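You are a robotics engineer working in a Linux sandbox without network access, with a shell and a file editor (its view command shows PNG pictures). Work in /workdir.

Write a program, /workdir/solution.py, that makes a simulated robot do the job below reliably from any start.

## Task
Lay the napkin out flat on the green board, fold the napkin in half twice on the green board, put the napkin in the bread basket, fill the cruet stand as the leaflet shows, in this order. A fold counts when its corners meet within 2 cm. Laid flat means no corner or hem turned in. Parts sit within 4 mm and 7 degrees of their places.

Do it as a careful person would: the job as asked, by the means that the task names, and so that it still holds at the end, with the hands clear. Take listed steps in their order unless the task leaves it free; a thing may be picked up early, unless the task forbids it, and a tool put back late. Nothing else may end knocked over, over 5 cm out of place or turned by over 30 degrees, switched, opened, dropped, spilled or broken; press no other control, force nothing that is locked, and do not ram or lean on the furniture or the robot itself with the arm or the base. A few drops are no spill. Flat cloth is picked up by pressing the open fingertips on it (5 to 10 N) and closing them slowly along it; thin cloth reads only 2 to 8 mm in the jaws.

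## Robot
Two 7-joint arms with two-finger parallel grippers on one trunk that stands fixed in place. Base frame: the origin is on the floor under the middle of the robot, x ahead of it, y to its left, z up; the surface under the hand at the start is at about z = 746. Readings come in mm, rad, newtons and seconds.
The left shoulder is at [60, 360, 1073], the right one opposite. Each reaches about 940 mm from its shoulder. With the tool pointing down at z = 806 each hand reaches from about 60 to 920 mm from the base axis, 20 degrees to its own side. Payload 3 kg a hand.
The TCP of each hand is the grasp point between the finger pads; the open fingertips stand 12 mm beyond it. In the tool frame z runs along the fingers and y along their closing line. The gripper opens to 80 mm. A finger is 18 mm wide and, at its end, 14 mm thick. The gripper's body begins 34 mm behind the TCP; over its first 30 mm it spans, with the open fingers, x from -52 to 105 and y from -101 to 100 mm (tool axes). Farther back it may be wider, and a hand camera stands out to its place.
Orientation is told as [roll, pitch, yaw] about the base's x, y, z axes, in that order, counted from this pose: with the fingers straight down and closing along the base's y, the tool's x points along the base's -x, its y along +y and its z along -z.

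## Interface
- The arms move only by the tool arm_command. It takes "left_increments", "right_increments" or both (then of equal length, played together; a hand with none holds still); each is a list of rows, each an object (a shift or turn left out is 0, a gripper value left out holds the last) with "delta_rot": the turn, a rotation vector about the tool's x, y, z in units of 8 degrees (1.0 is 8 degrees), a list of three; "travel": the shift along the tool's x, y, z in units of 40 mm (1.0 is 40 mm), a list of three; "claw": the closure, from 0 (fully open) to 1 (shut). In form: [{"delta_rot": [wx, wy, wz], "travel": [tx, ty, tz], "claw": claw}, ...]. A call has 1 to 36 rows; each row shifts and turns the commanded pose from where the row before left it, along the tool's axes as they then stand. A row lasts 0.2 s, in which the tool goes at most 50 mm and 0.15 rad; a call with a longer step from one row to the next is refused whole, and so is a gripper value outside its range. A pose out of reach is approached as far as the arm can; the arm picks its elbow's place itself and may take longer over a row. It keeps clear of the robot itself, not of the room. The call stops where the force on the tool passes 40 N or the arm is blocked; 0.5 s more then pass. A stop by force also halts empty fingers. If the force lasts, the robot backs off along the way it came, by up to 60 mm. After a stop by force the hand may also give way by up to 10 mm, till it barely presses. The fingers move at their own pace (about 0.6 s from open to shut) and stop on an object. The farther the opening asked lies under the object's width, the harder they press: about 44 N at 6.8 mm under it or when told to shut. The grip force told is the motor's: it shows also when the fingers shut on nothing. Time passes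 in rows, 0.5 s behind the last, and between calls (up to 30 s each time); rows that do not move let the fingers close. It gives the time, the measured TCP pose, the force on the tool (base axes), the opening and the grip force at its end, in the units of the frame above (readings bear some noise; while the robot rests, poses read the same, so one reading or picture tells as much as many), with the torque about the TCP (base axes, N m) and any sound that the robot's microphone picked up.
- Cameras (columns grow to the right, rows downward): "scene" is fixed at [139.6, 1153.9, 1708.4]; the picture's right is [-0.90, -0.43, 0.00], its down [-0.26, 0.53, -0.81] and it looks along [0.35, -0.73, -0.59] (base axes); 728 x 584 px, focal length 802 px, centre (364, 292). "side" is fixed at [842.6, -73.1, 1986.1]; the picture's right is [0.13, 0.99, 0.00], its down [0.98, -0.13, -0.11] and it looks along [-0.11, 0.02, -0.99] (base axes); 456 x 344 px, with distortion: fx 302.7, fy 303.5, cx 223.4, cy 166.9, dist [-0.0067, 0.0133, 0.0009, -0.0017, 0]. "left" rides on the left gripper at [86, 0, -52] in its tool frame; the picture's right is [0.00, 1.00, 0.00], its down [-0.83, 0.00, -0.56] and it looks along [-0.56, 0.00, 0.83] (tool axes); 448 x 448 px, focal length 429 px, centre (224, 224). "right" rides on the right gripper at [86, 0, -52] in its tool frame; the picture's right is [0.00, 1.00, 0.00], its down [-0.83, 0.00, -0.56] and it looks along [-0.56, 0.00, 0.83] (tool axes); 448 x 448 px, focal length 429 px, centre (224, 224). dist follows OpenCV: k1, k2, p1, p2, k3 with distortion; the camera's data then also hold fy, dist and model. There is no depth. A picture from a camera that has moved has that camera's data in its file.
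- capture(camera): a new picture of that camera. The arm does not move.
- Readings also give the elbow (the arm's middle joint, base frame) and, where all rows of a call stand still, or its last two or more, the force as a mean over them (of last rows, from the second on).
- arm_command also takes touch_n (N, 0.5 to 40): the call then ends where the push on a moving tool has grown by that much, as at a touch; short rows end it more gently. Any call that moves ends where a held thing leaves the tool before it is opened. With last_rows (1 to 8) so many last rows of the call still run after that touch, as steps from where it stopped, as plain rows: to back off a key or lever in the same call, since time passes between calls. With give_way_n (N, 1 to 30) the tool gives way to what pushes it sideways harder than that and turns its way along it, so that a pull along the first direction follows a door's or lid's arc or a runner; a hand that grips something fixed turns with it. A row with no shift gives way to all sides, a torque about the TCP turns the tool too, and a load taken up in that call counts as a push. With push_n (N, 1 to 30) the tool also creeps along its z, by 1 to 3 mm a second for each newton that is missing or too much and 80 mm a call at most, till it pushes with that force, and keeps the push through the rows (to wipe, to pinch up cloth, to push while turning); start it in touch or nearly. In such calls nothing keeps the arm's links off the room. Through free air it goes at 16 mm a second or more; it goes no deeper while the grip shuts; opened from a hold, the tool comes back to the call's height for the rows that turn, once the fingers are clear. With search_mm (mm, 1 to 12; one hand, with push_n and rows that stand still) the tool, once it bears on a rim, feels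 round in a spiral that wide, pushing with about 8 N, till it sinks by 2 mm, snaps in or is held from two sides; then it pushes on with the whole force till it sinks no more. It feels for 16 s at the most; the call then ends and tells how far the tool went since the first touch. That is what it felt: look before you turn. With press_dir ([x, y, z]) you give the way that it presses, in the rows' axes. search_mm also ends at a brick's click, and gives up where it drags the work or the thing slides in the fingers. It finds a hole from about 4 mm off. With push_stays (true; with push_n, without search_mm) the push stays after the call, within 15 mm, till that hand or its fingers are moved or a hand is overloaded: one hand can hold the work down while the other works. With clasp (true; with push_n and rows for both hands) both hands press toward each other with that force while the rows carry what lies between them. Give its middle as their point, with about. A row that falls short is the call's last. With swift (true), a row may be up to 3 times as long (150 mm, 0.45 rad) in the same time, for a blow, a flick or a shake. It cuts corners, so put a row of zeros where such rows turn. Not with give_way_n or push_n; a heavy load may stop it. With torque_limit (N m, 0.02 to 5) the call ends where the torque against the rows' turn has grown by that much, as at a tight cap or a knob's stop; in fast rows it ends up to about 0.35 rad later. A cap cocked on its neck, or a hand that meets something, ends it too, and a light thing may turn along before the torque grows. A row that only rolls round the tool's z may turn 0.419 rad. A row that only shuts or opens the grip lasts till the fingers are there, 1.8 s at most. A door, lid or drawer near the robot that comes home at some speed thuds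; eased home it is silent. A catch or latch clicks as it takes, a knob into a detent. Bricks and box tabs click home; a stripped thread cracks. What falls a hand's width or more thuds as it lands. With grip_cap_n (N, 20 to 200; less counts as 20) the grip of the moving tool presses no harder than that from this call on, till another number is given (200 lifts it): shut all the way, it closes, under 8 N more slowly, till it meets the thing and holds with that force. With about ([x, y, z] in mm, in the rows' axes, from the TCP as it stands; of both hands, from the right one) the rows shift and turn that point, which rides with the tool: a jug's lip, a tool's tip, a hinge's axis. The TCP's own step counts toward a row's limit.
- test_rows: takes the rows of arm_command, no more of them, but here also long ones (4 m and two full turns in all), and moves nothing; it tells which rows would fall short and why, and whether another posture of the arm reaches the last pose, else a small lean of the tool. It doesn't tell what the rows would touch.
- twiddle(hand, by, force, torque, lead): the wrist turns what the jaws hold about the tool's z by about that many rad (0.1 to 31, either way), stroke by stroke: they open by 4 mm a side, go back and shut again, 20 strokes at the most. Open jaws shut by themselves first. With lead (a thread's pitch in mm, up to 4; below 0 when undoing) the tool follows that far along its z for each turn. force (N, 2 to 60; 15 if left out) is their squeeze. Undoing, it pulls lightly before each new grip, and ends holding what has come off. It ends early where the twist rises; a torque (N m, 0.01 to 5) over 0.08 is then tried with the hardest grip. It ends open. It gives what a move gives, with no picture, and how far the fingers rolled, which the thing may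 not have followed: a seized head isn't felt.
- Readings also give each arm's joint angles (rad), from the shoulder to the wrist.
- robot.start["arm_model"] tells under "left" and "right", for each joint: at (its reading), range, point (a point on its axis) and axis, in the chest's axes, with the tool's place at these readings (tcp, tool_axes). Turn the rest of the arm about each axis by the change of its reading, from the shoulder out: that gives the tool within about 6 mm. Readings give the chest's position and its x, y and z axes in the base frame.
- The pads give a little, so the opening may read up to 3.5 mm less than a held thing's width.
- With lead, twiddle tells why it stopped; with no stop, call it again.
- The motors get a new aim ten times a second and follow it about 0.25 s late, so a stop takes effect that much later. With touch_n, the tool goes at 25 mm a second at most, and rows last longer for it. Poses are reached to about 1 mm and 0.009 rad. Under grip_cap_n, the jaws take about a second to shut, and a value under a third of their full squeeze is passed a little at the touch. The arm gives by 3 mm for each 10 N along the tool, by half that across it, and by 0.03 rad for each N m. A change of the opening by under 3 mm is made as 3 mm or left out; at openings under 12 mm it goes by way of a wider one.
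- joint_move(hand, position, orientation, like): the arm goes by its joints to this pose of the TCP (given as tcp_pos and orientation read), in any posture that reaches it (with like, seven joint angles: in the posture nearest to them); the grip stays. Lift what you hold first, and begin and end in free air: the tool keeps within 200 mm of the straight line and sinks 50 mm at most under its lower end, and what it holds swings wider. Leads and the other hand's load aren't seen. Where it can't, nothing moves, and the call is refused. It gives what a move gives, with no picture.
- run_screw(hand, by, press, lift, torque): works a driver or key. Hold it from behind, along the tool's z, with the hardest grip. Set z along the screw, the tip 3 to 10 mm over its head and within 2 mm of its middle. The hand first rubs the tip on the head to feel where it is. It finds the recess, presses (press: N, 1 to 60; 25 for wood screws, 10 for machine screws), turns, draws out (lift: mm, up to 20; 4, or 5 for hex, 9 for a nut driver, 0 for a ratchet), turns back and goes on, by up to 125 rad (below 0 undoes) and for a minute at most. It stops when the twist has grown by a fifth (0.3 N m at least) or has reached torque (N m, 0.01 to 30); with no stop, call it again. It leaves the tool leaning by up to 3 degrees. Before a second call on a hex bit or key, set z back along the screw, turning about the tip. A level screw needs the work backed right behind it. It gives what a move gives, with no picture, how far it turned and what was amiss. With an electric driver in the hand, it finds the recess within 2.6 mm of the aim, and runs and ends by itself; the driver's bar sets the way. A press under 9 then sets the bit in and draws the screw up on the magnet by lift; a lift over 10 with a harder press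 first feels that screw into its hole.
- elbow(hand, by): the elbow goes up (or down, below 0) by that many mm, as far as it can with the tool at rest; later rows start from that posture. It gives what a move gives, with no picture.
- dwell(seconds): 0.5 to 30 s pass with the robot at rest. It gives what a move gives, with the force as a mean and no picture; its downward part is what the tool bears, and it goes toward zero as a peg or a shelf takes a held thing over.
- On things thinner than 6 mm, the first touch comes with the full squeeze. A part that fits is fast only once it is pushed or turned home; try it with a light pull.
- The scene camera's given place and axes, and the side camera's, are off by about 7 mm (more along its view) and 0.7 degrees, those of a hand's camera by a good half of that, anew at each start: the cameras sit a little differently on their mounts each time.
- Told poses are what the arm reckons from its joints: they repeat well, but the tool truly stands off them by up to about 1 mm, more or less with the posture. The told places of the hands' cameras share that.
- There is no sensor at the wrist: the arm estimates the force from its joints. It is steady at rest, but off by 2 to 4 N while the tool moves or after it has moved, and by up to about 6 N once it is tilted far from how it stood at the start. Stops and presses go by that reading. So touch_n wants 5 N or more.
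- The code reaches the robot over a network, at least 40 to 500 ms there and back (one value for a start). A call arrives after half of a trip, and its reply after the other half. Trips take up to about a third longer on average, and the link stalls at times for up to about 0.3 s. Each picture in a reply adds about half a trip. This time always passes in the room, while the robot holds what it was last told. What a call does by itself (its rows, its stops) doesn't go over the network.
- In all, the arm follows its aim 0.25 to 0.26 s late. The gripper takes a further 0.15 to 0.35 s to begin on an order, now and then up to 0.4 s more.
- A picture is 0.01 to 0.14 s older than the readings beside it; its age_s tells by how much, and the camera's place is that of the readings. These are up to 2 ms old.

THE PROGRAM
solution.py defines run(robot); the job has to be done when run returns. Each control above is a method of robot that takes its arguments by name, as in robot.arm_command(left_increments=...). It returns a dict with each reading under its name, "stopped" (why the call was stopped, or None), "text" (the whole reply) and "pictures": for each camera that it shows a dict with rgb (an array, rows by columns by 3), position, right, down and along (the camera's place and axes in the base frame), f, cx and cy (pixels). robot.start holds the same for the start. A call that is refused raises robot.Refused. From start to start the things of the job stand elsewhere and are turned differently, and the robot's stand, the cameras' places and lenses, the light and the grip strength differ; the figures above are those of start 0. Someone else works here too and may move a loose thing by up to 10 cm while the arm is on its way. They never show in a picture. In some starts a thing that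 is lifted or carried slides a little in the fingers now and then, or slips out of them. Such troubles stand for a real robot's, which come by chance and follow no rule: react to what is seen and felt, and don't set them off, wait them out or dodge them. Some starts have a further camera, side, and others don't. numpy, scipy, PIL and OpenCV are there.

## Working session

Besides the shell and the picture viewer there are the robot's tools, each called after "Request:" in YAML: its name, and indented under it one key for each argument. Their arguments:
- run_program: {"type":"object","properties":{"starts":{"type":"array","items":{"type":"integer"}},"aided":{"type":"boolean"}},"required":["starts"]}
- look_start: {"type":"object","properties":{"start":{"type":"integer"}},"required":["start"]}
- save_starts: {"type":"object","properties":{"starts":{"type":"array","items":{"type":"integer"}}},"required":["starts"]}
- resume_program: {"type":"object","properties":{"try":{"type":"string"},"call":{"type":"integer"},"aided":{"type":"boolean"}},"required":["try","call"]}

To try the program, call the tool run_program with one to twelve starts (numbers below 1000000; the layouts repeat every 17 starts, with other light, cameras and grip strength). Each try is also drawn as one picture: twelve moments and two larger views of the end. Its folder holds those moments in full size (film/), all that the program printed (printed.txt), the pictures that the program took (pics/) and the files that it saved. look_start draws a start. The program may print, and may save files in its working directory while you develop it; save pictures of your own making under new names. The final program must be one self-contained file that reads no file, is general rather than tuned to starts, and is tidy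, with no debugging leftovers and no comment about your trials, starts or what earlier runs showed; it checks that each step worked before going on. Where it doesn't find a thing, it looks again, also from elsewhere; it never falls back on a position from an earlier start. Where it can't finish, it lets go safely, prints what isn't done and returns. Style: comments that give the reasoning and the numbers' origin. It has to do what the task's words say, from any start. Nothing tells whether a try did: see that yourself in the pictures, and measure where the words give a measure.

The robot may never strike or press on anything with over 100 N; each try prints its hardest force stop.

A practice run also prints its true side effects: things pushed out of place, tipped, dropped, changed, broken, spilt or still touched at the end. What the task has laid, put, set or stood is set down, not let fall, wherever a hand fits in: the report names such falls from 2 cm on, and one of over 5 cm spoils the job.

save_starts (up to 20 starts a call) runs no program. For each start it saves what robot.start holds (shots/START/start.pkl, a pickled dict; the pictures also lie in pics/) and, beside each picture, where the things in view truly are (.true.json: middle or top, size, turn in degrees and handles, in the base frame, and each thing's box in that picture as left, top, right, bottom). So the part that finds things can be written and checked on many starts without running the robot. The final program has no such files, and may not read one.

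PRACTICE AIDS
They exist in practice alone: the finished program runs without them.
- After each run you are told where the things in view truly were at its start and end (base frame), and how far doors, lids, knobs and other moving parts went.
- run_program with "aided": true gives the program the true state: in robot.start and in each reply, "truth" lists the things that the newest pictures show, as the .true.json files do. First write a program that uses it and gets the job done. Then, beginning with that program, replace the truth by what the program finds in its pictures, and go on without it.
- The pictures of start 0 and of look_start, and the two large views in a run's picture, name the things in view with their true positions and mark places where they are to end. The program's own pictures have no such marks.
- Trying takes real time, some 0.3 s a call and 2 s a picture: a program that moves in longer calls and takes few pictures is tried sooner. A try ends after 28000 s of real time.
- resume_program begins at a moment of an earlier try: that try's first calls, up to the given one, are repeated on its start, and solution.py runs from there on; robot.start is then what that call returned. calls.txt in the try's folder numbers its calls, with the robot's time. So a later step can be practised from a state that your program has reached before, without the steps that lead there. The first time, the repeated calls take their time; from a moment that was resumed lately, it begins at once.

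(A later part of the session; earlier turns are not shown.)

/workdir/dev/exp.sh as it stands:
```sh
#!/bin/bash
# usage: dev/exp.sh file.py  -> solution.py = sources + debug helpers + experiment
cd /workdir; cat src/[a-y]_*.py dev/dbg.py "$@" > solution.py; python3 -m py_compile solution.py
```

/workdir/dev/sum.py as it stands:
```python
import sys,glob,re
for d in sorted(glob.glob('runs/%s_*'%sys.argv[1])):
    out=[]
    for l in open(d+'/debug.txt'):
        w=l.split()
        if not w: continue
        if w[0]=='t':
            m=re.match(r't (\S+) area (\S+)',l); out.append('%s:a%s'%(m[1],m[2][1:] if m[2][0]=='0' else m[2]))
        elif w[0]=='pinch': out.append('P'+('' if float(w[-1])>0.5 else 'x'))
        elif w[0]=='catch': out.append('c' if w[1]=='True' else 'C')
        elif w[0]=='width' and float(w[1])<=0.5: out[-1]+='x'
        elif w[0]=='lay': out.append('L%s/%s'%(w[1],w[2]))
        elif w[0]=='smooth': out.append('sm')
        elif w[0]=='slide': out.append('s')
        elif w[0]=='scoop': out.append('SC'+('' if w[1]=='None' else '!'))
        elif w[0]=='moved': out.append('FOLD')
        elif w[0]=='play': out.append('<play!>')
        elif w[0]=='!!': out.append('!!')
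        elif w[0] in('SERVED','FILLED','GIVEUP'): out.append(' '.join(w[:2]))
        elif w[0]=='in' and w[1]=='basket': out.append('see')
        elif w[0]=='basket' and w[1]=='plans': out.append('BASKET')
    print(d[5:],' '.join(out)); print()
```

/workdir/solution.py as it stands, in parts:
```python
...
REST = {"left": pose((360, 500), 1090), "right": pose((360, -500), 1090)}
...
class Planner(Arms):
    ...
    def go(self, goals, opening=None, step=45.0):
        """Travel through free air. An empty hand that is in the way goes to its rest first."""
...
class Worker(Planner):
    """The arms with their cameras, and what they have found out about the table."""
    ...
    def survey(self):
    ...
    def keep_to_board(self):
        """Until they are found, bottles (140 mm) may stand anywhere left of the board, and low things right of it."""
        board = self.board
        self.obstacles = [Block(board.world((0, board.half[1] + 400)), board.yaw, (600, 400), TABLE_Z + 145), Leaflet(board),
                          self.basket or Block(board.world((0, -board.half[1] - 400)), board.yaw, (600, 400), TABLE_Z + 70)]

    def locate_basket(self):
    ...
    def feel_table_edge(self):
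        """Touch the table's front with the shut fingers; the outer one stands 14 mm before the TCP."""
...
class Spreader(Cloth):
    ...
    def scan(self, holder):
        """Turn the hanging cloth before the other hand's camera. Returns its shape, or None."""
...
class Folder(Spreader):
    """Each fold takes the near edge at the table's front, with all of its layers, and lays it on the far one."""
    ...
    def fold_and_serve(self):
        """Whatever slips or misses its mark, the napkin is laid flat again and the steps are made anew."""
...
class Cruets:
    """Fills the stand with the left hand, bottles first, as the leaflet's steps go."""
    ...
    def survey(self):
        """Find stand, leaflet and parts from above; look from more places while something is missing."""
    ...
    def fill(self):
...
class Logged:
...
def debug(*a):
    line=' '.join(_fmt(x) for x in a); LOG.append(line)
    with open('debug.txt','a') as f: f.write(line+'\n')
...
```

```bash
cd /workdir; cat src/i_parts.py; grep -l "Cruets(" dev/*.py; for d in $(grep -l "^def run" runs/*/solution.py | xargs -n1 dirname); do if sed -n '/^def run/,$p' $d/solution.py | grep -q "Cruets("; then echo -n "${d#runs/} "; fi; done
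```

```text
# ----------------------------------------------------------------------------- seeing the cruet set

class Part:
    """A part of the cruet set. Sizes in mm, heights from its foot, all measured in side views."""

    def __init__(self, name, hole, ring, rims, profile, grip, hues=None):
        self.name = name
        self.hole = np.array(hole, float)   # its place in the stand, as the leaflet and the coloured rings show
        self.ring = ring                    # inner and outer radius of that ring
        self.rims = rims                    # (height, radius) of the circles that show as edges from above
        self.profile = np.array(profile)    # (height, radius) up its side; the first stretch is the coloured body
        self.grip = grip                    # (height, radius) where the pads hold it
        self.hues = hues                    # degrees; none for the white and the black shaker
        self.height, self.radius = profile[-1][0], profile[0][1]

    def posts(self, xy, foot):
        return [Post(xy, max(low[1], high[1]), foot + high[0]) for low, high in zip(self.profile, self.profile[1:])]

    def hull(self, xy, foot):
        return np.array([np.r_[xy + heading(a) * radius, foot + z] for a in range(0, 360, 30)
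                         for z, radius in [*self.profile, self.profile[:2].mean(0)]])


BOTTLE = ([(2, 21), (40, 21), (77, 21), (121, 10.3)],
          [(0, 21), (77, 21), (88, 15), (97, 10), (121, 10.3), (123, 3), (140, 3)], (117, 10.3))
SHAKER = ([(2, 16), (30, 16), (62, 16.5), (66, 10)], [(0, 16), (52, 16), (62, 16.5), (66, 12)], (61, 16.5))
PARTS = [
    Part("chilli oil bottle", (0, 36), (13.6, 17), [(2, 13), (35, 13), (68, 13), (97, 8.2)],
         [(0, 13), (66, 13), (83, 8), (98, 8.2)], (94, 8.2), (8, 24)),
    Part("oil cruet", (-55.5, 30), (21.6, 24.8), *BOTTLE, (52, 85)),
    Part("vinegar cruet", (55.5, 30), (21.6, 24.8), *BOTTLE, (-14, 7)),
    Part("toothpick holder", (0, -31.5), (16.6, 20), [(2, 16), (25, 16), (49, 16)],
         [(0, 16), (49, 16), (50, 10), (62, 10)], (47, 16), (21, 38)),
    Part("salt shaker", (-53.5, -31.5), (16.6, 20), *SHAKER),
    Part("pepper shaker", (53.5, -31.5), (16.6, 20), *SHAKER),
]
SALT, PEPPER = PARTS[-2:]
PLATE_Z = TABLE_Z + 27      # the stand's upper plate
FLOOR_Z = TABLE_Z + 8       # and its lower one, on which the parts stand


def edge_field(plan):
    """Edges as complex numbers at twice their direction, scaled by the contrast round about."""
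    light = np.log(np.maximum(plan.rgb, 0) + 20)
    across, down = (ndimage.gaussian_filter(light, (0.8, 0.8, 0), order=o) for o in ((0, 1, 0), (1, 0, 0)))
    contrast = ndimage.gaussian_filter((across ** 2 + down ** 2).sum(-1), 2.5) + 6e-4
    return ((across + 1j * down) ** 2).sum(-1) / contrast * plan.seen


def circle_response(plan, field, radius, waves=2):
    """How well a circle of that radius round each point runs along edges; with no waves, the field's mean on it."""
    reach = math.ceil(radius * plan.scale) + 2
    offset = np.arange(-reach, reach + 1) + 1j * np.arange(-reach, reach + 1)[:, None]
    band = np.exp(-(np.abs(offset) - radius * plan.scale) ** 2)
    return signal.fftconvolve(field, band * np.exp(-1j * waves * np.angle(offset)) / band.sum(), "same").real


def coloured_like(part, plan):
    hue, saturation, value = np.moveaxis(cv2.cvtColor(np.clip(cv2.blur(plan.rgb, (3, 3)), 0, 255), cv2.COLOR_RGB2HSV), -1, 0)
    if part.hues:
        return (saturation > 0.45) & (value > 25) & (np.abs(wrap(hue - np.mean(part.hues))) < np.ptp(part.hues) / 2)
    return (saturation < 0.4) | (value < 40)


def side_brightness(part, xy, view):
    """The body's brightness as a share of the cap's: from the lit side about 1 for salt and 0.5 for pepper."""
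    side = on_level(np.tile(xy + unit(view.position[:2] - xy) * part.radius, (8, 1)), TABLE_Z + np.linspace(8, 38, 8))
    cap = on_level([xy + heading(a) * 0.8 * part.radius for a in range(0, 360, 30)], TABLE_Z + part.height - 2)
    return float(np.median(view.colours(side).mean(-1)) / np.median(view.colours(cap).mean(-1)))


def part_evidence(part, views, centre, half, scale=1.0, foot=TABLE_Z, sunk=False):
    """Maps of how well the part's rims and its colour are seen for each place where it might stand."""
    edges = colour = weight = 0.0
    for view in views:
        circles = part.rims[-2:] if sunk else part.rims
        plans = [Plan(view, centre, half, foot + height, scale) for height, _ in circles]
        seen = np.all([plan.seen for plan in plans], 0)
        rims = np.mean([circle_response(plan, edge_field(plan), r) for plan, (_, r) in zip(plans, circles)], 0)
        # The lower body shows past the cap, more of it the more aslant it is seen.
        size = 2 * round(0.7 * part.radius * scale) + 1
        body = np.mean([cv2.blur(coloured_like(part, plan).astype(np.float32), (size, size)) for plan in plans[:2]], 0)
        edges, colour, weight = edges + rims * seen, colour + body * seen, weight + seen
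    return plans[0].xy, edges / np.maximum(weight, 1), colour / np.maximum(weight, 1), weight


def peak(xy, score):
    """The place of a map's highest value, between its pixels, and that value."""
    best = np.unravel_index(np.argmax(score), score.shape)
    near = (score > 0.9 * score[best]) & (np.linalg.norm(xy - xy[best], axis=-1) < 3)
    weights = np.where(near, score - 0.9 * score[best], 0) + 1e-12 * near
    return (np.tensordot(weights, xy, 2) / weights.sum() if near.any() else xy[best]), float(score[best])


def find_stand(views, centre, half, yaws, scale=1.0, least_seen=6.0):
    """Where the stand's rings lie best on edges, and how well (0.7 to 1.8). So many rings' worth must be in sight."""
    edges, seen = ({part.ring: 0.0 for part in PARTS} for _ in range(2))
    for view in views:
        plan = Plan(view, centre, half, PLATE_Z, scale)
        field = edge_field(plan)
        for ring in edges:
            edges[ring] += np.mean([circle_response(plan, field, radius) for radius in ring], 0, np.float32)
            seen[ring] += circle_response(plan, plan.seen, np.mean(ring), 0).astype(np.float32)

    def fit(xy, yaw):
        found, shown = (sum(plan.at(maps[part.ring], xy + rotation(yaw) @ part.hole) for part in PARTS) for maps in (edges, seen))
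        return found / np.maximum(shown, least_seen)

    grid = plan.xy[::round(2 * scale), ::round(2 * scale)].reshape(-1, 2)
    grid = grid[np.linalg.norm(grid - centre, axis=-1) < half - 90]
    scores = np.array([fit(grid, yaw) for yaw in yaws])
    turn, spot = np.unravel_index(np.argmax(scores), scores.shape)
    # A single given yaw is kept as it is.
    free = len(yaws) > 1
    best = optimize.minimize(lambda x: -fit(grid[None, spot] + x[:2], yaws[turn] + free * x[2])[0], np.zeros(3), method="Nelder-Mead",
                             options={"initial_simplex": np.eye(4, 3, -1), "xatol": 0.02})
    return Block(grid[spot] + best.x[:2], yaws[turn] + free * best.x[2], (88, 60), PLATE_Z), -best.fun


def find_parts(wanted, views, centre, half, room_at):
    """Where the wanted parts stand; the two shakers are not told apart. `room_at` gives the free room round points."""
    spots = {}
    for part in sorted(wanted, key=lambda p: p.hues is None):
        xy, edges, colour, weight = part_evidence(part, views, centre, half)
        room = np.min([room_at(on_level(xy, TABLE_Z + 10))] +
                      [np.linalg.norm(xy - spot, axis=-1) - other.radius for other, spot in spots.items()], 0)
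        # A part's own rims score 0.5 to 1.1 and chance edges under 0.45; a second view makes it surer.
        spot, score = peak(xy, edges * (0.3 + colour) * np.minimum(weight, 2.5) ** 0.5 *
                           (room > part.radius - 4) * (edges > 0.42) * (colour > 0.2))
        if score > 0.45:
            spots[part] = spot
    return spots


def find_leaflet(views, board):
    """The leaflet's foot is a long step from the table to bright paper. Unseen, it is taken to touch the board."""
    def step(leaflet):
        lines = on_level(leaflet.foot.world([[(u, v) for u in (-7, -3, 3, 7)] for v in range(-90, 91, 6)]), TABLE_Z)
        rises = [np.log(view.colours(lines[view.shows(lines).all(1)]).mean(-1) + 10) @ [-0.5, -0.5, 0.5, 0.5] for view in views]
        return np.clip(np.concatenate(rises), 0, 0.6).sum() / max(len(np.concatenate(rises)), len(lines))

    best = max((Leaflet(board, gap, turn) for gap in range(-10, 90, 3) for turn in range(-12, 13, 2)), key=step)
    return best if step(best) > 0.2 else Leaflet(board)


def find_lying(part, views, centre, half, step, level=TABLE_Z, room_at=None):
    """Where a part may lie on its side: a block whose first axis runs from foot to cap, and how well it fits (about 1)."""
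    plans = [Plan(view, centre, half, level + part.radius) for view in views]
    weight = np.maximum(sum(plan.seen for plan in plans), 1)
    field = ndimage.gaussian_filter(sum(edge_field(plan) for plan in plans) / weight, 0.7)
    colour = 0.0
    for plan in plans:
        light = cv2.blur(plan.rgb.max(-1), (3, 3))
        light /= np.maximum(cv2.medianBlur(light.clip(0, 255).astype(np.uint8), 121), 1)
        shade = light > 1.15 if part is SALT else light < 0.8 if part is PEPPER else True
        colour = colour + (coloured_like(part, plan) & shade & plan.seen) / weight
    # The template, as complex numbers: both sides, the foot, and on a shaker the two ends of its cap.
    side = (part.profile - [part.height / 2, 0]) @ [1, 1j]
    lines = [side, side.conj()] + [[end, end.conjugate()] for end in side[[0] if part.hues else [0, 1, 3]]]
    lines = [np.array([(a + (b - a) * k, b - a) for a, b in zip(line, line[1:])
                       for k in np.arange(0.5, abs(b - a), step) / abs(b - a)]).T for line in lines]
    body = (np.linspace(side[0].real + 3, side[1].real - 3, 8) + np.linspace(-0.7j, 0.7j, 5)[:, None] * part.radius).ravel()
    likely = (cv2.blur(colour, (part.radius,) * 2) > 0.4) & (np.abs(plans[0].xy - centre).max(-1) < half - 78)
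    if room_at:
        likely &= room_at(on_level(plans[0].xy, TABLE_Z + 10)) > 8
    places = np.argwhere(likely & (np.indices(likely.shape).sum(0) % step == 0))

    def under(image, z):
        return image[places[:, :1] + z.imag.round().astype(int), places[:, 1:] + z.real.round().astype(int)]

    best = None, 0.0
    for yaw in range(0, 360, 2 * step) if len(places) else ():
        turn = np.exp(1j * math.radians(yaw))
        edges = [-(under(field, z * turn) @ np.exp(-2j * np.angle(way * turn))).real / len(z) for z, way in lines]
        # The geometric mean asks for every line: two long edges side by side are not enough.
        score = np.exp(np.log(np.maximum(edges, 0.02)).mean(0)) * under(colour, body * turn).mean(1)
        if score.max() > best[1]:
            best = Block(plans[0].xy[tuple(places[np.argmax(score)])], yaw, (part.height / 2, part.radius),
                         level + 2 * part.radius), score.max()
    return best
dev/w1.py
dev/z3.py
dev/z4.py
dev/z5.py
060_start27 061_start20 061_start31 061_start42 061_start47 062_start35 062_start36 062_start38 062_start39 062_start40 062_start44 063_start20 063_start40 063_start42 063_start47 064_start47 099_start68 099_start69 099_start70 099_start72 099_start73 099_start75 099_start76 099_start78 099_start79 099_start80 099_start81 099_start84 
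```

```bash
cd /workdir; cat > dev/w4.py <<'P'
LIMIT=800
class Late(Exception): pass
def run(robot):
    robot=Logged(robot,0); ROBOT.append(robot); A=Worker(robot); old=A.picture; limit=[LIMIT]
    def picture(h):
        if A.now['time']>limit[0]+70: raise Late()
        return old(h)
    A.picture=picture
    A.survey(); debug('MOUNTS',{h:m for h,m in A.mounts.items()},A.board.centre,A.board.yaw)
    A.locate_basket(); A.feel_table_edge(); C=Folder(A)
    pickle.dump((A.mounts,A.board.centre,A.board.yaw,A.basket.centre,A.basket.yaw,A.table_edge),open('cal.pkl','wb'))
    try:
        Cruets(A).fill(); debug('FILLED',A.now['time'])
    except (GiveUp,Late) as e: debug('GIVEUP',repr(e)); return
    A.go({'left':REST['left']}); A.keep_to_board(); scan=C.scan
    def scan2(h):
        if A.now['time']>LIMIT-100: raise Late()
        return scan(h)
    C.scan=scan2
    try:
        C.fold_and_serve(); debug('SERVED',A.now['time'],'#%d'%robot.n)
    except (GiveUp,Late) as e:
        debug('GIVEUP',repr(e)); return
P
dev/exp.sh dev/w4.py; python dev/names.py solution.py
```

```text
undefined set()
unused ['OFFSET', 'nap', 'os', 'peek', 'time']
attrs undefined set()
```

Request:
run_program:
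  starts: [85,86,87,89,91,92,93,94,96,97,98,100]
  aided: true

```text
start 85: the program ran to its end; ended at 764 s after 297 calls; force stops 0; side effects: none; picture: runs/102_start85/film.png
truly, at the start (base frame, mm): napkin middle [587.0, -308.0, 758.0], its own corners [[638.0, -294.0, 740.0], [674.0, -344.0, 762.0], [602.0, -391.0, 778.0], [512.0, -215.0, 741.0]], 29% lying open; green board top [645.0, 40.0, 746.0], turned 90.0 degrees; bread basket top [860.0, -351.0, 745.0], turned -89.0 degrees; cruet stand middle [739.0, 482.0, 796.0], turned -112.0 degrees; oil cruet middle [476.0, 279.0, 810.0], turned -132.0 degrees; chilli oil bottle middle [731.0, 284.0, 789.0], turned -150.0 degrees; vinegar cruet middle [606.0, 373.0, 810.0], turned -104.0 degrees; salt shaker middle [603.0, 553.0, 773.0], turned 129.0 degrees; toothpick holder middle [612.0, 479.0, 771.0], turned -154.0 degrees; pepper shaker middle [548.0, 302.0, 773.0], turned 99.0 degrees; bread basket middle [860.0, -351.0, 760.0], turned -89.0 degrees; cruet stand leaflet middle [965.0, 375.0, 873.0], turned -84.0 degrees
truly, at the end (base frame, mm): napkin middle [587.0, -308.0, 758.0], its own corners [[638.0, -294.0, 740.0], [674.0, -344.0, 762.0], [602.0, -391.0, 778.0], [512.0, -215.0, 741.0]], 29% lying open; green board top [645.0, 40.0, 746.0], turned 90.0 degrees; bread basket top [860.0, -351.0, 745.0], turned -89.0 degrees; cruet stand middle [739.0, 482.0, 796.0], turned -112.0 degrees; oil cruet middle [787.0, 523.0, 818.0], turned 120.0 degrees; chilli oil bottle middle [771.0, 468.0, 797.0], turned -96.0 degrees; vinegar cruet middle [745.0, 420.0, 818.0], turned -158.0 degrees; salt shaker middle [603.0, 553.0, 773.0], turned 129.0 degrees; toothpick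 holder middle [612.0, 479.0, 771.0], turned -154.0 degrees; pepper shaker middle [548.0, 302.0, 773.0], turned 99.0 degrees; cruet stand leaflet middle [965.0, 375.0, 873.0], turned -84.0 degrees

start 86: the program ran to its end; ended at 897 s after 337 calls; force stops 1, the hardest at 40 N; side effects: none; picture: runs/102_start86/film.png
truly, at the start (base frame, mm): napkin middle [517.0, -332.0, 754.0], its own corners [[572.0, -309.0, 740.0], [622.0, -347.0, 741.0], [497.0, -435.0, 741.0], [394.0, -251.0, 741.0]], 38% lying open; green board top [595.0, -10.0, 746.0], turned 90.0 degrees; bread basket top [823.0, -386.0, 745.0], turned -80.0 degrees; cruet stand middle [721.0, 329.0, 796.0], turned -103.0 degrees; oil cruet middle [627.0, 480.0, 810.0], turned 80.0 degrees; chilli oil bottle middle [576.0, 228.0, 789.0], turned 62.0 degrees; vinegar cruet middle [504.0, 257.0, 810.0], turned 108.0 degrees; salt shaker middle [414.0, 334.0, 773.0], turned -135.0 degrees; toothpick holder middle [581.0, 392.0, 771.0], turned 175.0 degrees; pepper shaker middle [517.0, 369.0, 773.0], turned 29.0 degrees; bread basket middle [823.0, -386.0, 760.0], turned -80.0 degrees
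truly, at the end (base frame, mm): napkin middle [556.0, -70.0, 769.0], its own corners [[558.0, -6.0, 748.0], [559.0, 6.0, 747.0], [613.0, -43.0, 747.0], [615.0, -95.0, 747.0]], 18% lying open; green board top [595.0, -10.0, 746.0], turned 90.0 degrees; bread basket top [823.0, -386.0, 745.0], turned -80.0 degrees; cruet stand middle [721.0, 329.0, 796.0], turned -103.0 degrees; oil cruet middle [763.0, 377.0, 818.0], turned 20.0 degrees; chilli oil bottle middle [755.0, 320.0, 797.0], turned 104.0 degrees; vinegar cruet middle [738.0, 268.0, 818.0], turned 66.0 degrees; salt shaker middle [703.0, 388.0, 781.0], turned -64.0 degrees; toothpick holder middle [690.0, 336.0, 779.0], turned -29.0 degrees; pepper shaker middle [677.0, 285.0, 781.0], turned 101.0 degrees

start 87: the program ran to its end; ended at 894 s after 395 calls; force stops 0; side effects: none; picture: runs/102_start87/film.png
truly, at the start (base frame, mm): napkin middle [583.0, -438.0, 754.0], its own corners [[635.0, -415.0, 741.0], [669.0, -494.0, 741.0], [517.0, -598.0, 741.0], [518.0, -307.0, 743.0]], 41% lying open; green board top [645.0, -60.0, 746.0], turned 90.0 degrees; bread basket top [864.0, -440.0, 745.0], turned -100.0 degrees; cruet stand middle [769.0, 334.0, 796.0], turned -94.0 degrees; oil cruet middle [606.0, 317.0, 810.0], turned 13.0 degrees; chilli oil bottle middle [558.0, 375.0, 789.0], turned -102.0 degrees; vinegar cruet middle [568.0, 180.0, 810.0], turned -47.0 degrees; salt shaker middle [675.0, 189.0, 773.0], turned -64.0 degrees; toothpick holder middle [649.0, 467.0, 771.0], turned 41.0 degrees; pepper shaker middle [465.0, 177.0, 773.0], turned -46.0 degrees; bread basket middle [864.0, -440.0, 760.0], turned -100.0 degrees; cruet stand leaflet middle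 [973.0, 258.0, 873.0], turned -90.0 degrees
truly, at the end (base frame, mm): napkin middle [618.0, -92.0, 749.0], its own corners [[574.0, -260.0, 758.0], [722.0, -256.0, 747.0], [714.0, 76.0, 747.0], [556.0, 69.0, 749.0]], 51% lying open; green board top [645.0, -60.0, 746.0], turned 90.0 degrees; bread basket top [864.0, -440.0, 745.0], turned -100.0 degrees; cruet stand middle [769.0, 334.0, 796.0], turned -94.0 degrees; oil cruet middle [804.0, 389.0, 818.0], turned -17.0 degrees; chilli oil bottle middle [804.0, 331.0, 797.0], turned -90.0 degrees; vinegar cruet middle [793.0, 277.0, 818.0], turned -83.0 degrees; salt shaker middle [741.0, 390.0, 781.0], turned -10.0 degrees; toothpick holder middle [736.0, 337.0, 779.0], turned -97.0 degrees; pepper shaker middle [732.0, 283.0, 781.0], turned 32.0 degrees; bread basket middle [864.0, -440.0, 760.0], turned -100.0 degrees; cruet stand leaflet middle [973.0, 258.0, 873.0], turned -90.0 degrees

start 89: the program ran to its end; ended at 899 s after 357 calls; force stops 0; side effects: none; picture: runs/102_start89/film.png
truly, at the start (base frame, mm): napkin middle [497.0, -403.0, 755.0], its own corners [[542.0, -359.0, 741.0], [592.0, -427.0, 747.0], [527.0, -515.0, 741.0], [419.0, -317.0, 741.0]], 31% lying open; green board top [545.0, -60.0, 746.0], turned 90.0 degrees; bread basket top [844.0, -408.0, 745.0], turned -91.0 degrees; cruet stand middle [630.0, 273.0, 796.0], turned -90.0 degrees; oil cruet middle [438.0, 336.0, 810.0], turned 83.0 degrees; chilli oil bottle middle [513.0, 284.0, 789.0], turned -121.0 degrees; vinegar cruet middle [620.0, 450.0, 810.0], turned -85.0 degrees; salt shaker middle [517.0, 190.0, 773.0], turned -171.0 degrees; toothpick holder middle [549.0, 451.0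, 771.0], turned -160.0 degrees; pepper shaker middle [424.0, 243.0, 773.0], turned 43.0 degrees; cruet stand leaflet middle [865.0, 140.0, 873.0], turned -87.0 degrees
truly, at the end (base frame, mm): napkin middle [520.0, -90.0, 750.0], its own corners [[608.0, 79.0, 747.0], [455.0, 67.0, 764.0], [473.0, -264.0, 755.0], [618.0, -248.0, 747.0]], 47% lying open; green board top [545.0, -60.0, 746.0], turned 90.0 degrees; bread basket top [844.0, -408.0, 745.0], turned -91.0 degrees; cruet stand middle [630.0, 273.0, 796.0], turned -90.0 degrees; oil cruet middle [661.0, 330.0, 818.0], turned 32.0 degrees; chilli oil bottle middle [666.0, 272.0, 797.0], turned -127.0 degrees; vinegar cruet middle [660.0, 218.0, 818.0], turned -134.0 degrees; salt shaker middle [598.0, 327.0, 781.0], turned 153.0 degrees; toothpick holder middle [599.0, 272.0, 779.0], turned 55.0 degrees; pepper shaker middle [599.0, 218.0, 781.0], turned -56.0 degrees; cruet stand leaflet middle [865.0, 140.0, 873.0], turned -87.0 degrees; bread basket middle [844.0, -408.0, 760.0], turned -91.0 degrees

start 91: the program ran to its end; ended at 866 s after 343 calls; force stops 0; side effects: none; picture: runs/102_start91/film.png
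truly, at the start (base frame, mm): napkin middle [572.0, -436.0, 756.0], its own corners [[604.0, -389.0, 741.0], [674.0, -405.0, 747.0], [611.0, -571.0, 741.0], [443.0, -385.0, 741.0]], 35% lying open; green board top [645.0, -60.0, 746.0], turned 90.0 degrees; bread basket top [893.0, -405.0, 745.0], turned -80.0 degrees; cruet stand middle [755.0, 294.0, 796.0], turned -76.0 degrees; oil cruet middle [625.0, 177.0, 810.0], turned -66.0 degrees; chilli oil bottle middle [542.0, 223.0, 789.0], turned 163.0 degrees; vinegar cruet middle [625.0, 353.0, 810.0], turned 170.0 degrees; salt shaker middle [519.0, 303.0, 773.0], turned -25.0 degrees; toothpick holder middle [574.0, 410.0, 771.0], turned 1.0 degrees; pepper shaker middle [633.0, 268.0, 773.0], turned 71.0 degrees
truly, at the end (base frame, mm): napkin middle [895.0, -414.0, 750.0], its own corners [[832.0, -506.0, 748.0], [842.0, -495.0, 746.0], [836.0, -500.0, 746.0], [824.0, -505.0, 747.0]], 25% lying open; green board top [645.0, -60.0, 746.0], turned 90.0 degrees; bread basket top [893.0, -405.0, 745.0], turned -80.0 degrees; cruet stand middle [755.0, 294.0, 796.0], turned -76.0 degrees; oil cruet middle [772.0, 356.0, 818.0], turned -90.0 degrees; chilli oil bottle middle [791.0, 301.0, 797.0], turned -119.0 degrees; vinegar cruet middle [797.0, 247.0, 818.0], turned 158.0 degrees; salt shaker middle [711.0, 339.0, 781.0], turned -7.0 degrees; toothpick holder middle [725.0, 286.0, 779.0], turned -84.0 degrees; pepper shaker middle [738.0, 233.0, 781.0], turned -68.0 degrees

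start 92: the program ran to its end; ended at 881 s after 371 calls; force stops 0; side effects: none; picture: runs/102_start92/film.png
truly, at the start (base frame, mm): napkin middle [613.0, -379.0, 755.0], its own corners [[641.0, -347.0, 741.0], [701.0, -369.0, 772.0], [670.0, -507.0, 741.0], [503.0, -347.0, 741.0]], 33% lying open; green board top [695.0, -10.0, 746.0], turned 90.0 degrees; bread basket top [915.0, -361.0, 745.0], turned -62.0 degrees; cruet stand middle [783.0, 392.0, 796.0], turned 13.0 degrees; oil cruet middle [640.0, 255.0, 810.0], turned -175.0 degrees; chilli oil bottle middle [613.0, 344.0, 789.0], turned -44.0 degrees; vinegar cruet middle [539.0, 330.0, 810.0], turned -125.0 degrees; salt shaker middle [851.0, 228.0, 773.0], turned -7.0 degrees; toothpick holder middle [582.0, 250.0, 771.0], turned -168.0 degrees; pepper shaker middle [624.0, 407.0, 773.0], turned -138.0 degrees; bread basket middle [915.0, -361.0, 760.0], turned -62.0 degrees
truly, at the end (base frame, mm): napkin middle [605.0, -51.0, 746.0], its own corners [[439.0, 117.0, 740.0], [437.0, -214.0, 737.0], [769.0, -221.0, 747.0], [768.0, 108.0, 757.0]], 99% lying open; green board top [695.0, -10.0, 746.0], turned 90.0 degrees; bread basket top [915.0, -361.0, 745.0], turned -62.0 degrees; cruet stand middle [783.0, 392.0, 796.0], turned 13.0 degrees; oil cruet middle [721.0, 409.0, 818.0], turned -163.0 degrees; chilli oil bottle middle [775.0, 428.0, 797.0], turned -92.0 degrees; vinegar cruet middle [832.0, 432.0, 818.0], turned 115.0 degrees; salt shaker middle [738.0, 349.0, 781.0], turned 71.0 degrees; toothpick holder middle [789.0, 361.0, 779.0], turned 162.0 degrees; pepper shaker middle [842.0, 372.0, 781.0], turned -138.0 degrees

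start 93: the program ran to its end; ended at 883 s after 401 calls; force stops 0; side effects: none; picture: runs/102_start93/film.png
truly, at the start (base frame, mm): napkin middle [607.0, -441.0, 756.0], its own corners [[656.0, -415.0, 741.0], [699.0, -469.0, 749.0], [631.0, -557.0, 741.0], [491.0, -367.0, 743.0]], 32% lying open; green board top [695.0, -60.0, 746.0], turned 90.0 degrees; bread basket top [930.0, -409.0, 745.0], turned -93.0 degrees; cruet stand middle [802.0, 292.0, 796.0], turned -20.0 degrees; oil cruet middle [637.0, 192.0, 810.0], turned 117.0 degrees; chilli oil bottle middle [563.0, 221.0, 789.0], turned 71.0 degrees; vinegar cruet middle [582.0, 325.0, 810.0], turned -96.0 degrees; salt shaker middle [634.0, 258.0, 773.0], turned -62.0 degrees; toothpick holder middle [822.0, 442.0, 771.0], turned -64.0 degrees; pepper shaker middle [703.0, 167.0, 773.0], turned -72.0 degrees
truly, at the end (base frame, mm): napkin middle [669.0, -96.0, 748.0], its own corners [[771.0, -259.0, 747.0], [772.0, 74.0, 747.0], [607.0, 67.0, 749.0], [623.0, -263.0, 749.0]], 52% lying open; green board top [695.0, -60.0, 746.0], turned 90.0 degrees; bread basket top [930.0, -409.0, 745.0], turned -93.0 degrees; cruet stand middle [802.0, 292.0, 796.0], turned -20.0 degrees; oil cruet middle [759.0, 341.0, 818.0], turned 148.0 degrees; chilli oil bottle middle [814.0, 327.0, 797.0], turned 22.0 degrees; vinegar cruet middle [866.0, 301.0, 818.0], turned 120.0 degrees; salt shaker middle [741.0, 281.0, 781.0], turned -26.0 degrees; toothpick holder middle [792.0, 263.0, 779.0], turned -46.0 degrees; pepper shaker middle [841.0, 245.0, 781.0], turned -66.0 degrees; bread basket middle [930.0, -409.0, 760.0], turned -93.0 degrees

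start 94: the program ran to its end; ended at 723 s after 315 calls; force stops 0; side effects: none; picture: runs/102_start94/film.png
truly, at the start (base frame, mm): napkin middle [486.0, -295.0, 758.0], its own corners [[546.0, -254.0, 741.0], [580.0, -345.0, 742.0], [464.0, -397.0, 741.0], [376.0, -181.0, 741.0]], 32% lying open; green board top [545.0, 40.0, 746.0], turned 90.0 degrees; bread basket top [761.0, -322.0, 745.0], turned -93.0 degrees; cruet stand middle [610.0, 371.0, 796.0], turned 86.0 degrees; oil cruet middle [571.0, 596.0, 810.0], turned 175.0 degrees; chilli oil bottle middle [484.0, 508.0, 789.0], turned -106.0 degrees; vinegar cruet middle [476.0, 271.0, 810.0], turned 38.0 degrees; salt shaker middle [479.0, 349.0, 773.0], turned -103.0 degrees; toothpick holder middle [569.0, 510.0, 771.0], turned -124.0 degrees; pepper shaker middle [406.0, 369.0, 773.0], turned 33.0 degrees; bread basket middle [761.0, -322.0, 760.0], turned -93.0 degrees; cruet stand leaflet middle [884.0, 258.0, 873.0], turned -90.0 degrees
truly, at the end (base frame, mm): napkin middle [510.0, -28.0, 764.0], its own corners [[476.0, 17.0, 755.0], [507.0, 22.0, 748.0], [521.0, 6.0, 747.0], [582.0, -107.0, 747.0]], 18% lying open; green board top [545.0, 40.0, 746.0], turned 90.0 degrees; cruet stand middle [610.0, 371.0, 796.0], turned 86.0 degrees; oil cruet middle [577.0, 317.0, 818.0], turned 127.0 degrees; chilli oil bottle middle [575.0, 374.0, 797.0], turned -118.0 degrees; vinegar cruet middle [586.0, 430.0, 818.0], turned -34.0 degrees; salt shaker middle [637.0, 314.0, 781.0], turned -133.0 degrees; toothpick holder middle [642.0, 369.0, 779.0], turned 176.0 degrees; pepper shaker middle [647.0, 421.0, 781.0], turned 81.0 degrees; bread basket middle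 [761.0, -322.0, 760.0], turned -93.0 degrees

start 96: the program ran to its end; ended at 894 s after 370 calls; force stops 0; side effects: none; picture: runs/102_start96/film.png
truly, at the start (base frame, mm): napkin middle [501.0, -316.0, 758.0], its own corners [[543.0, -286.0, 740.0], [549.0, -308.0, 755.0], [527.0, -441.0, 741.0], [413.0, -255.0, 741.0]], 28% lying open; green board top [595.0, 40.0, 746.0], turned 90.0 degrees; bread basket top [826.0, -309.0, 745.0], turned -100.0 degrees; cruet stand middle [723.0, 454.0, 796.0], turned -99.0 degrees; oil cruet middle [501.0, 363.0, 810.0], turned 180.0 degrees; chilli oil bottle middle [702.0, 269.0, 789.0], turned 107.0 degrees; vinegar cruet middle [556.0, 277.0, 810.0], turned 19.0 degrees; salt shaker middle [403.0, 345.0, 773.0], turned -177.0 degrees; toothpick holder middle [580.0, 518.0, 771.0], turned 144.0 degrees; pepper shaker middle [437.0, 277.0, 773.0], turned 39.0 degrees; cruet stand leaflet middle [934.0, 344.0, 873.0], turned -88.0 degrees
truly, at the end (base frame, mm): napkin middle [560.0, 34.0, 752.0], its own corners [[656.0, 109.0, 747.0], [659.0, 100.0, 747.0], [518.0, 137.0, 750.0], [520.0, 136.0, 753.0]], 27% lying open; green board top [595.0, 40.0, 746.0], turned 90.0 degrees; bread basket top [826.0, -309.0, 745.0], turned -100.0 degrees; cruet stand middle [723.0, 454.0, 796.0], turned -99.0 degrees; oil cruet middle [760.0, 505.0, 818.0], turned 126.0 degrees; chilli oil bottle middle [758.0, 449.0, 797.0], turned 143.0 degrees; vinegar cruet middle [743.0, 395.0, 818.0], turned -23.0 degrees; salt shaker middle [699.0, 514.0, 781.0], turned -44.0 degrees; toothpick holder middle [691.0, 460.0, 779.0], turned 9.0 degrees; pepper shaker middle [682.0, 405.0, 781.0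], turned -180.0 degrees; bread basket middle [826.0, -309.0, 760.0], turned -100.0 degrees; cruet stand leaflet middle [934.0, 344.0, 873.0], turned -88.0 degrees

start 97: the program ran to its end; ended at 746 s after 321 calls; force stops 0; side effects: none; picture: runs/102_start97/film.png
truly, at the start (base frame, mm): napkin middle [489.0, -336.0, 758.0], its own corners [[531.0, -300.0, 740.0], [577.0, -351.0, 777.0], [482.0, -399.0, 741.0], [403.0, -240.0, 746.0]], 34% lying open; green board top [545.0, 40.0, 746.0], turned 90.0 degrees; bread basket top [848.0, -286.0, 745.0], turned -88.0 degrees; cruet stand middle [665.0, 361.0, 796.0], turned -85.0 degrees; oil cruet middle [540.0, 432.0, 810.0], turned 86.0 degrees; chilli oil bottle middle [466.0, 408.0, 789.0], turned 167.0 degrees; vinegar cruet middle [604.0, 533.0, 810.0], turned -31.0 degrees; salt shaker middle [392.0, 269.0, 773.0], turned 162.0 degrees; toothpick holder middle [472.0, 266.0, 771.0], turned 77.0 degrees; pepper shaker middle [456.0, 340.0, 773.0], turned -64.0 degrees; cruet stand leaflet middle [861.0, 413.0, 873.0], turned -91.0 degrees; bread basket middle [848.0, -286.0, 760.0], turned -88.0 degrees
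truly, at the end (base frame, mm): napkin middle [510.0, -15.0, 764.0], its own corners [[494.0, 39.0, 747.0], [442.0, -15.0, 747.0], [500.0, 7.0, 817.0], [505.0, 25.0, 783.0]], 16% lying open; green board top [545.0, 40.0, 746.0], turned 90.0 degrees; bread basket top [848.0, -286.0, 745.0], turned -88.0 degrees; cruet stand middle [665.0, 361.0, 796.0], turned -85.0 degrees; oil cruet middle [689.0, 420.0, 818.0], turned 80.0 degrees; chilli oil bottle middle [700.0, 365.0, 797.0], turned -67.0 degrees; vinegar cruet middle [699.0, 308.0, 818.0], turned -55.0 degrees; salt shaker middle [627.0, 412.0, 781.0], turned -67.0 degrees; toothpick holder middle [633.0, 358.0, 779.0], turned -102.0 degrees; pepper shaker middle [637.0, 305.0, 781.0], turned -160.0 degrees

start 98: the program ran to its end; ended at 898 s after 388 calls; force stops 0; side effects: none; picture: runs/102_start98/film.png
truly, at the start (base frame, mm): napkin middle [546.0, -238.0, 755.0], its own corners [[583.0, -183.0, 741.0], [628.0, -329.0, 741.0], [531.0, -365.0, 741.0], [430.0, -168.0, 741.0]], 36% lying open; green board top [595.0, 90.0, 746.0], turned 90.0 degrees; bread basket top [823.0, -303.0, 745.0], turned -77.0 degrees; cruet stand middle [701.0, 412.0, 796.0], turned -15.0 degrees; oil cruet middle [441.0, 413.0, 810.0], turned -151.0 degrees; chilli oil bottle middle [775.0, 554.0, 789.0], turned -111.0 degrees; vinegar cruet middle [550.0, 389.0, 810.0], turned -152.0 degrees; salt shaker middle [478.0, 319.0, 773.0], turned 144.0 degrees; toothpick holder middle [390.0, 322.0, 771.0], turned -107.0 degrees; pepper shaker middle [565.0, 469.0, 773.0], turned 9.0 degrees; bread basket middle [823.0, -303.0, 760.0], turned -77.0 degrees; cruet stand leaflet middle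 [935.0, 445.0, 873.0], turned -90.0 degrees
truly, at the end (base frame, mm): napkin middle [561.0, 5.0, 751.0], its own corners [[662.0, 83.0, 750.0], [500.0, 82.0, 764.0], [492.0, 65.0, 765.0], [665.0, 77.0, 747.0]], 27% lying open; green board top [595.0, 90.0, 746.0], turned 90.0 degrees; bread basket top [823.0, -303.0, 745.0], turned -77.0 degrees; cruet stand middle [701.0, 412.0, 796.0], turned -15.0 degrees; oil cruet middle [654.0, 456.0, 818.0], turned -126.0 degrees; chilli oil bottle middle [710.0, 448.0, 797.0], turned 135.0 degrees; vinegar cruet middle [762.0, 427.0, 818.0], turned -74.0 degrees; salt shaker middle [641.0, 395.0, 781.0], turned -121.0 degrees; toothpick holder middle [694.0, 381.0, 779.0], turned -168.0 degrees; pepper shaker middle [744.0, 368.0, 781.0], turned -14.0 degrees; bread basket middle [823.0, -303.0, 760.0], turned -77.0 degrees

start 100: the program ran to its end; ended at 781 s after 327 calls; force stops 0; side effects: none; picture: runs/102_start100/film.png
truly, at the start (base frame, mm): napkin middle [520.0, -363.0, 755.0], its own corners [[562.0, -326.0, 741.0], [614.0, -353.0, 763.0], [555.0, -494.0, 741.0], [395.0, -347.0, 741.0]], 33% lying open; green board top [595.0, -10.0, 746.0], turned 90.0 degrees; bread basket top [873.0, -367.0, 745.0], turned -100.0 degrees; cruet stand middle [697.0, 329.0, 796.0], turned 1.0 degrees; oil cruet middle [412.0, 257.0, 810.0], turned -17.0 degrees; chilli oil bottle middle [529.0, 242.0, 789.0], turned -90.0 degrees; vinegar cruet middle [598.0, 461.0, 810.0], turned -171.0 degrees; salt shaker middle [535.0, 468.0, 773.0], turned 83.0 degrees; toothpick holder middle [494.0, 321.0, 771.0], turned 10.0 degrees; pepper shaker middle [569.0, 346.0, 773.0], turned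 -65.0 degrees; bread basket middle [873.0, -367.0, 760.0], turned -100.0 degrees
truly, at the end (base frame, mm): napkin middle [865.0, -379.0, 750.0], its own corners [[776.0, -439.0, 754.0], [779.0, -440.0, 752.0], [780.0, -445.0, 753.0], [785.0, -438.0, 754.0]], 25% lying open; green board top [595.0, -10.0, 746.0], turned 90.0 degrees; bread basket top [873.0, -367.0, 745.0], turned -100.0 degrees; cruet stand middle [697.0, 329.0, 796.0], turned 1.0 degrees; oil cruet middle [639.0, 357.0, 818.0], turned 19.0 degrees; chilli oil bottle middle [697.0, 365.0, 797.0], turned -126.0 degrees; vinegar cruet middle [752.0, 360.0, 818.0], turned -148.0 degrees; salt shaker middle [643.0, 295.0, 781.0], turned -1.0 degrees; toothpick holder middle [697.0, 296.0, 779.0], turned -68.0 degrees; pepper shaker middle [751.0, 297.0, 781.0], turned -89.0 degrees
```

```bash
cd /workdir; ls; ls src dev; wc -l src/*; python dev/sum.py 102
```

```text
__pycache__
dev
pics
runs
shots
solution.py
src
src_bak_099
src_bak_100
src_old1
start0
view
dev:
a1.py
a2.py
a3.py
arm0.py
b1.py
base.py
crop.py
dbg.py
e1.py
e2.py
e3.py
e4.py
edit.py
exp.sh
f1.py
f2.py
f3.py
fake.py
h1.py
k1.py
k2.py
k3.py
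k4.py
known.py
last.sh
lib0.py
log.sh
m0.py
m1.py
m2.py
m3.py
m4.py
m5.py
mont.py
mont2.py
mount0.pkl
n0.py
n1.py
n2.py
n3.py
names.py
old_fold.txt
over.json
pics.sh
pst.py
show.sh
sum.py
summ.py
t1.py
t10.py
t11.py
t12.py
t2.py
t3.py
t4.py
t5.py
t6.py
t7.py
t8.py
t9.py
tile.py
u1.py
w1.py
w2.py
w3.py
w4.py
x1.py
x2.py
x3.py
x4.py
x5.py
x6.py
x7.py
x_common.py
y1.py
y10.py
y11.py
y12.py
y13.py
y14.py
y15.py
y16.py
y17.py
y18.py
y19.py
y2.py
y20.py
y21.py
y22.py
y23.py
y24.py
y3.py
y4.py
y5.py
y6.py
y7.py
y8.py
y9.py
y_common.py
y_e.py
y_pair.py
y_s.py
y_z.py
y_z2.py
z1.py
z2.py
z3.py
z4.py
z5.py

src:
a_motion.py
b_camera.py
c_body.py
d_room.py
e_survey.py
f_napkin.py
f_shape.py
g_handle.py
h_spread.py
h_then_fold.py
i_parts.py
j_cruet.py
z_main.py
   166 src/a_motion.py
   140 src/b_camera.py
    85 src/c_body.py
   161 src/d_room.py
   192 src/e_survey.py
   116 src/f_napkin.py
    77 src/f_shape.py
   302 src/g_handle.py
   224 src/h_spread.py
   209 src/h_then_fold.py
   182 src/i_parts.py
   293 src/j_cruet.py
    28 src/z_main.py
  2175 total
102_start100 FILLED 350 383:a.32 P c L254/-1 473:a.57 s 506:a.59 s SC L248/1 577:a1.00 s SC FOLD s SC FOLD s see SC BASKET see SERVED 781

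102_start85 GIVEUP GiveUp('the

102_start86 FILLED 386 422:a.36 !! P c L258/-1 531:a.58 s SC L249/1 606:a.89 s 637:a.92 s SC L264/-1 702:a1.01 s SC FOLD s s SC 860:a.47 P GIVEUP Late()

102_start87 FILLED 338 370:a.38 !! P c L251/-1 465:a.34 P c C L279/-1 605:a.68 s SC L253/1 666:a.99 s SC s s s SC s 830:a.99 s s SC GIVEUP Late()

102_start89 !! !! FILLED 552 584:a.29 P c L235/-1 676:a.54 s 704:a.55 s SC L219/-1 758:a.84 s 786:a.88 s SC L261/1 848:a1.00 s SC GIVEUP Late()

102_start91 FILLED 365 400:a.34 P c L227/-1 506:a.52 s SC L191/-1 564:a.83 s 593:a.81 s SC L257/1 659:a1.01 s SC FOLD s SC FOLD s see SC BASKET see SERVED 866

102_start92 FILLED 361 395:a.31 P c L258/-1 483:a.55 s 508:a.64 s SC L254/1 564:a1.00 s SC s s s s s s s s s s s s 842:a.99 s 862:a1.01 s GIVEUP Late()

102_start93 FILLED 347 380:a.30 P c L249/-1 467:a.55 s 494:a.58 s SC 532:a.63 s 550:a.71 s SC L265/1 631:a.51 P c C L274/-1 760:a.72 s 784:a.87 s SC L231/-1 834:a1.00 s SC GIVEUP Late()

102_start94 FILLED 358 387:a.30 P c L267/-1 484:a.54 s 514:a.56 s SC 553:a.56 P c L266/-1 646:a.35 P cx GIVEUP Late()

102_start96 !! FILLED 471 504:a.26 P c L268/-1 598:a.51 s 626:a.52 s SC L205/-1 683:a.71 s 711:a.71 s SC L263/1 779:a1.01 s SC FOLD s SC !! GIVEUP Late()

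102_start97 FILLED 430 462:a.32 P c L243/-1 559:a.32 P c c c GIVEUP Late()

102_start98 FILLED 581 611:a.34 P c L238/-1 706:a.59 s 729:a.61 s SC L264/1 789:a1.00 s SC FOLD s SC !! GIVEUP Late()
```

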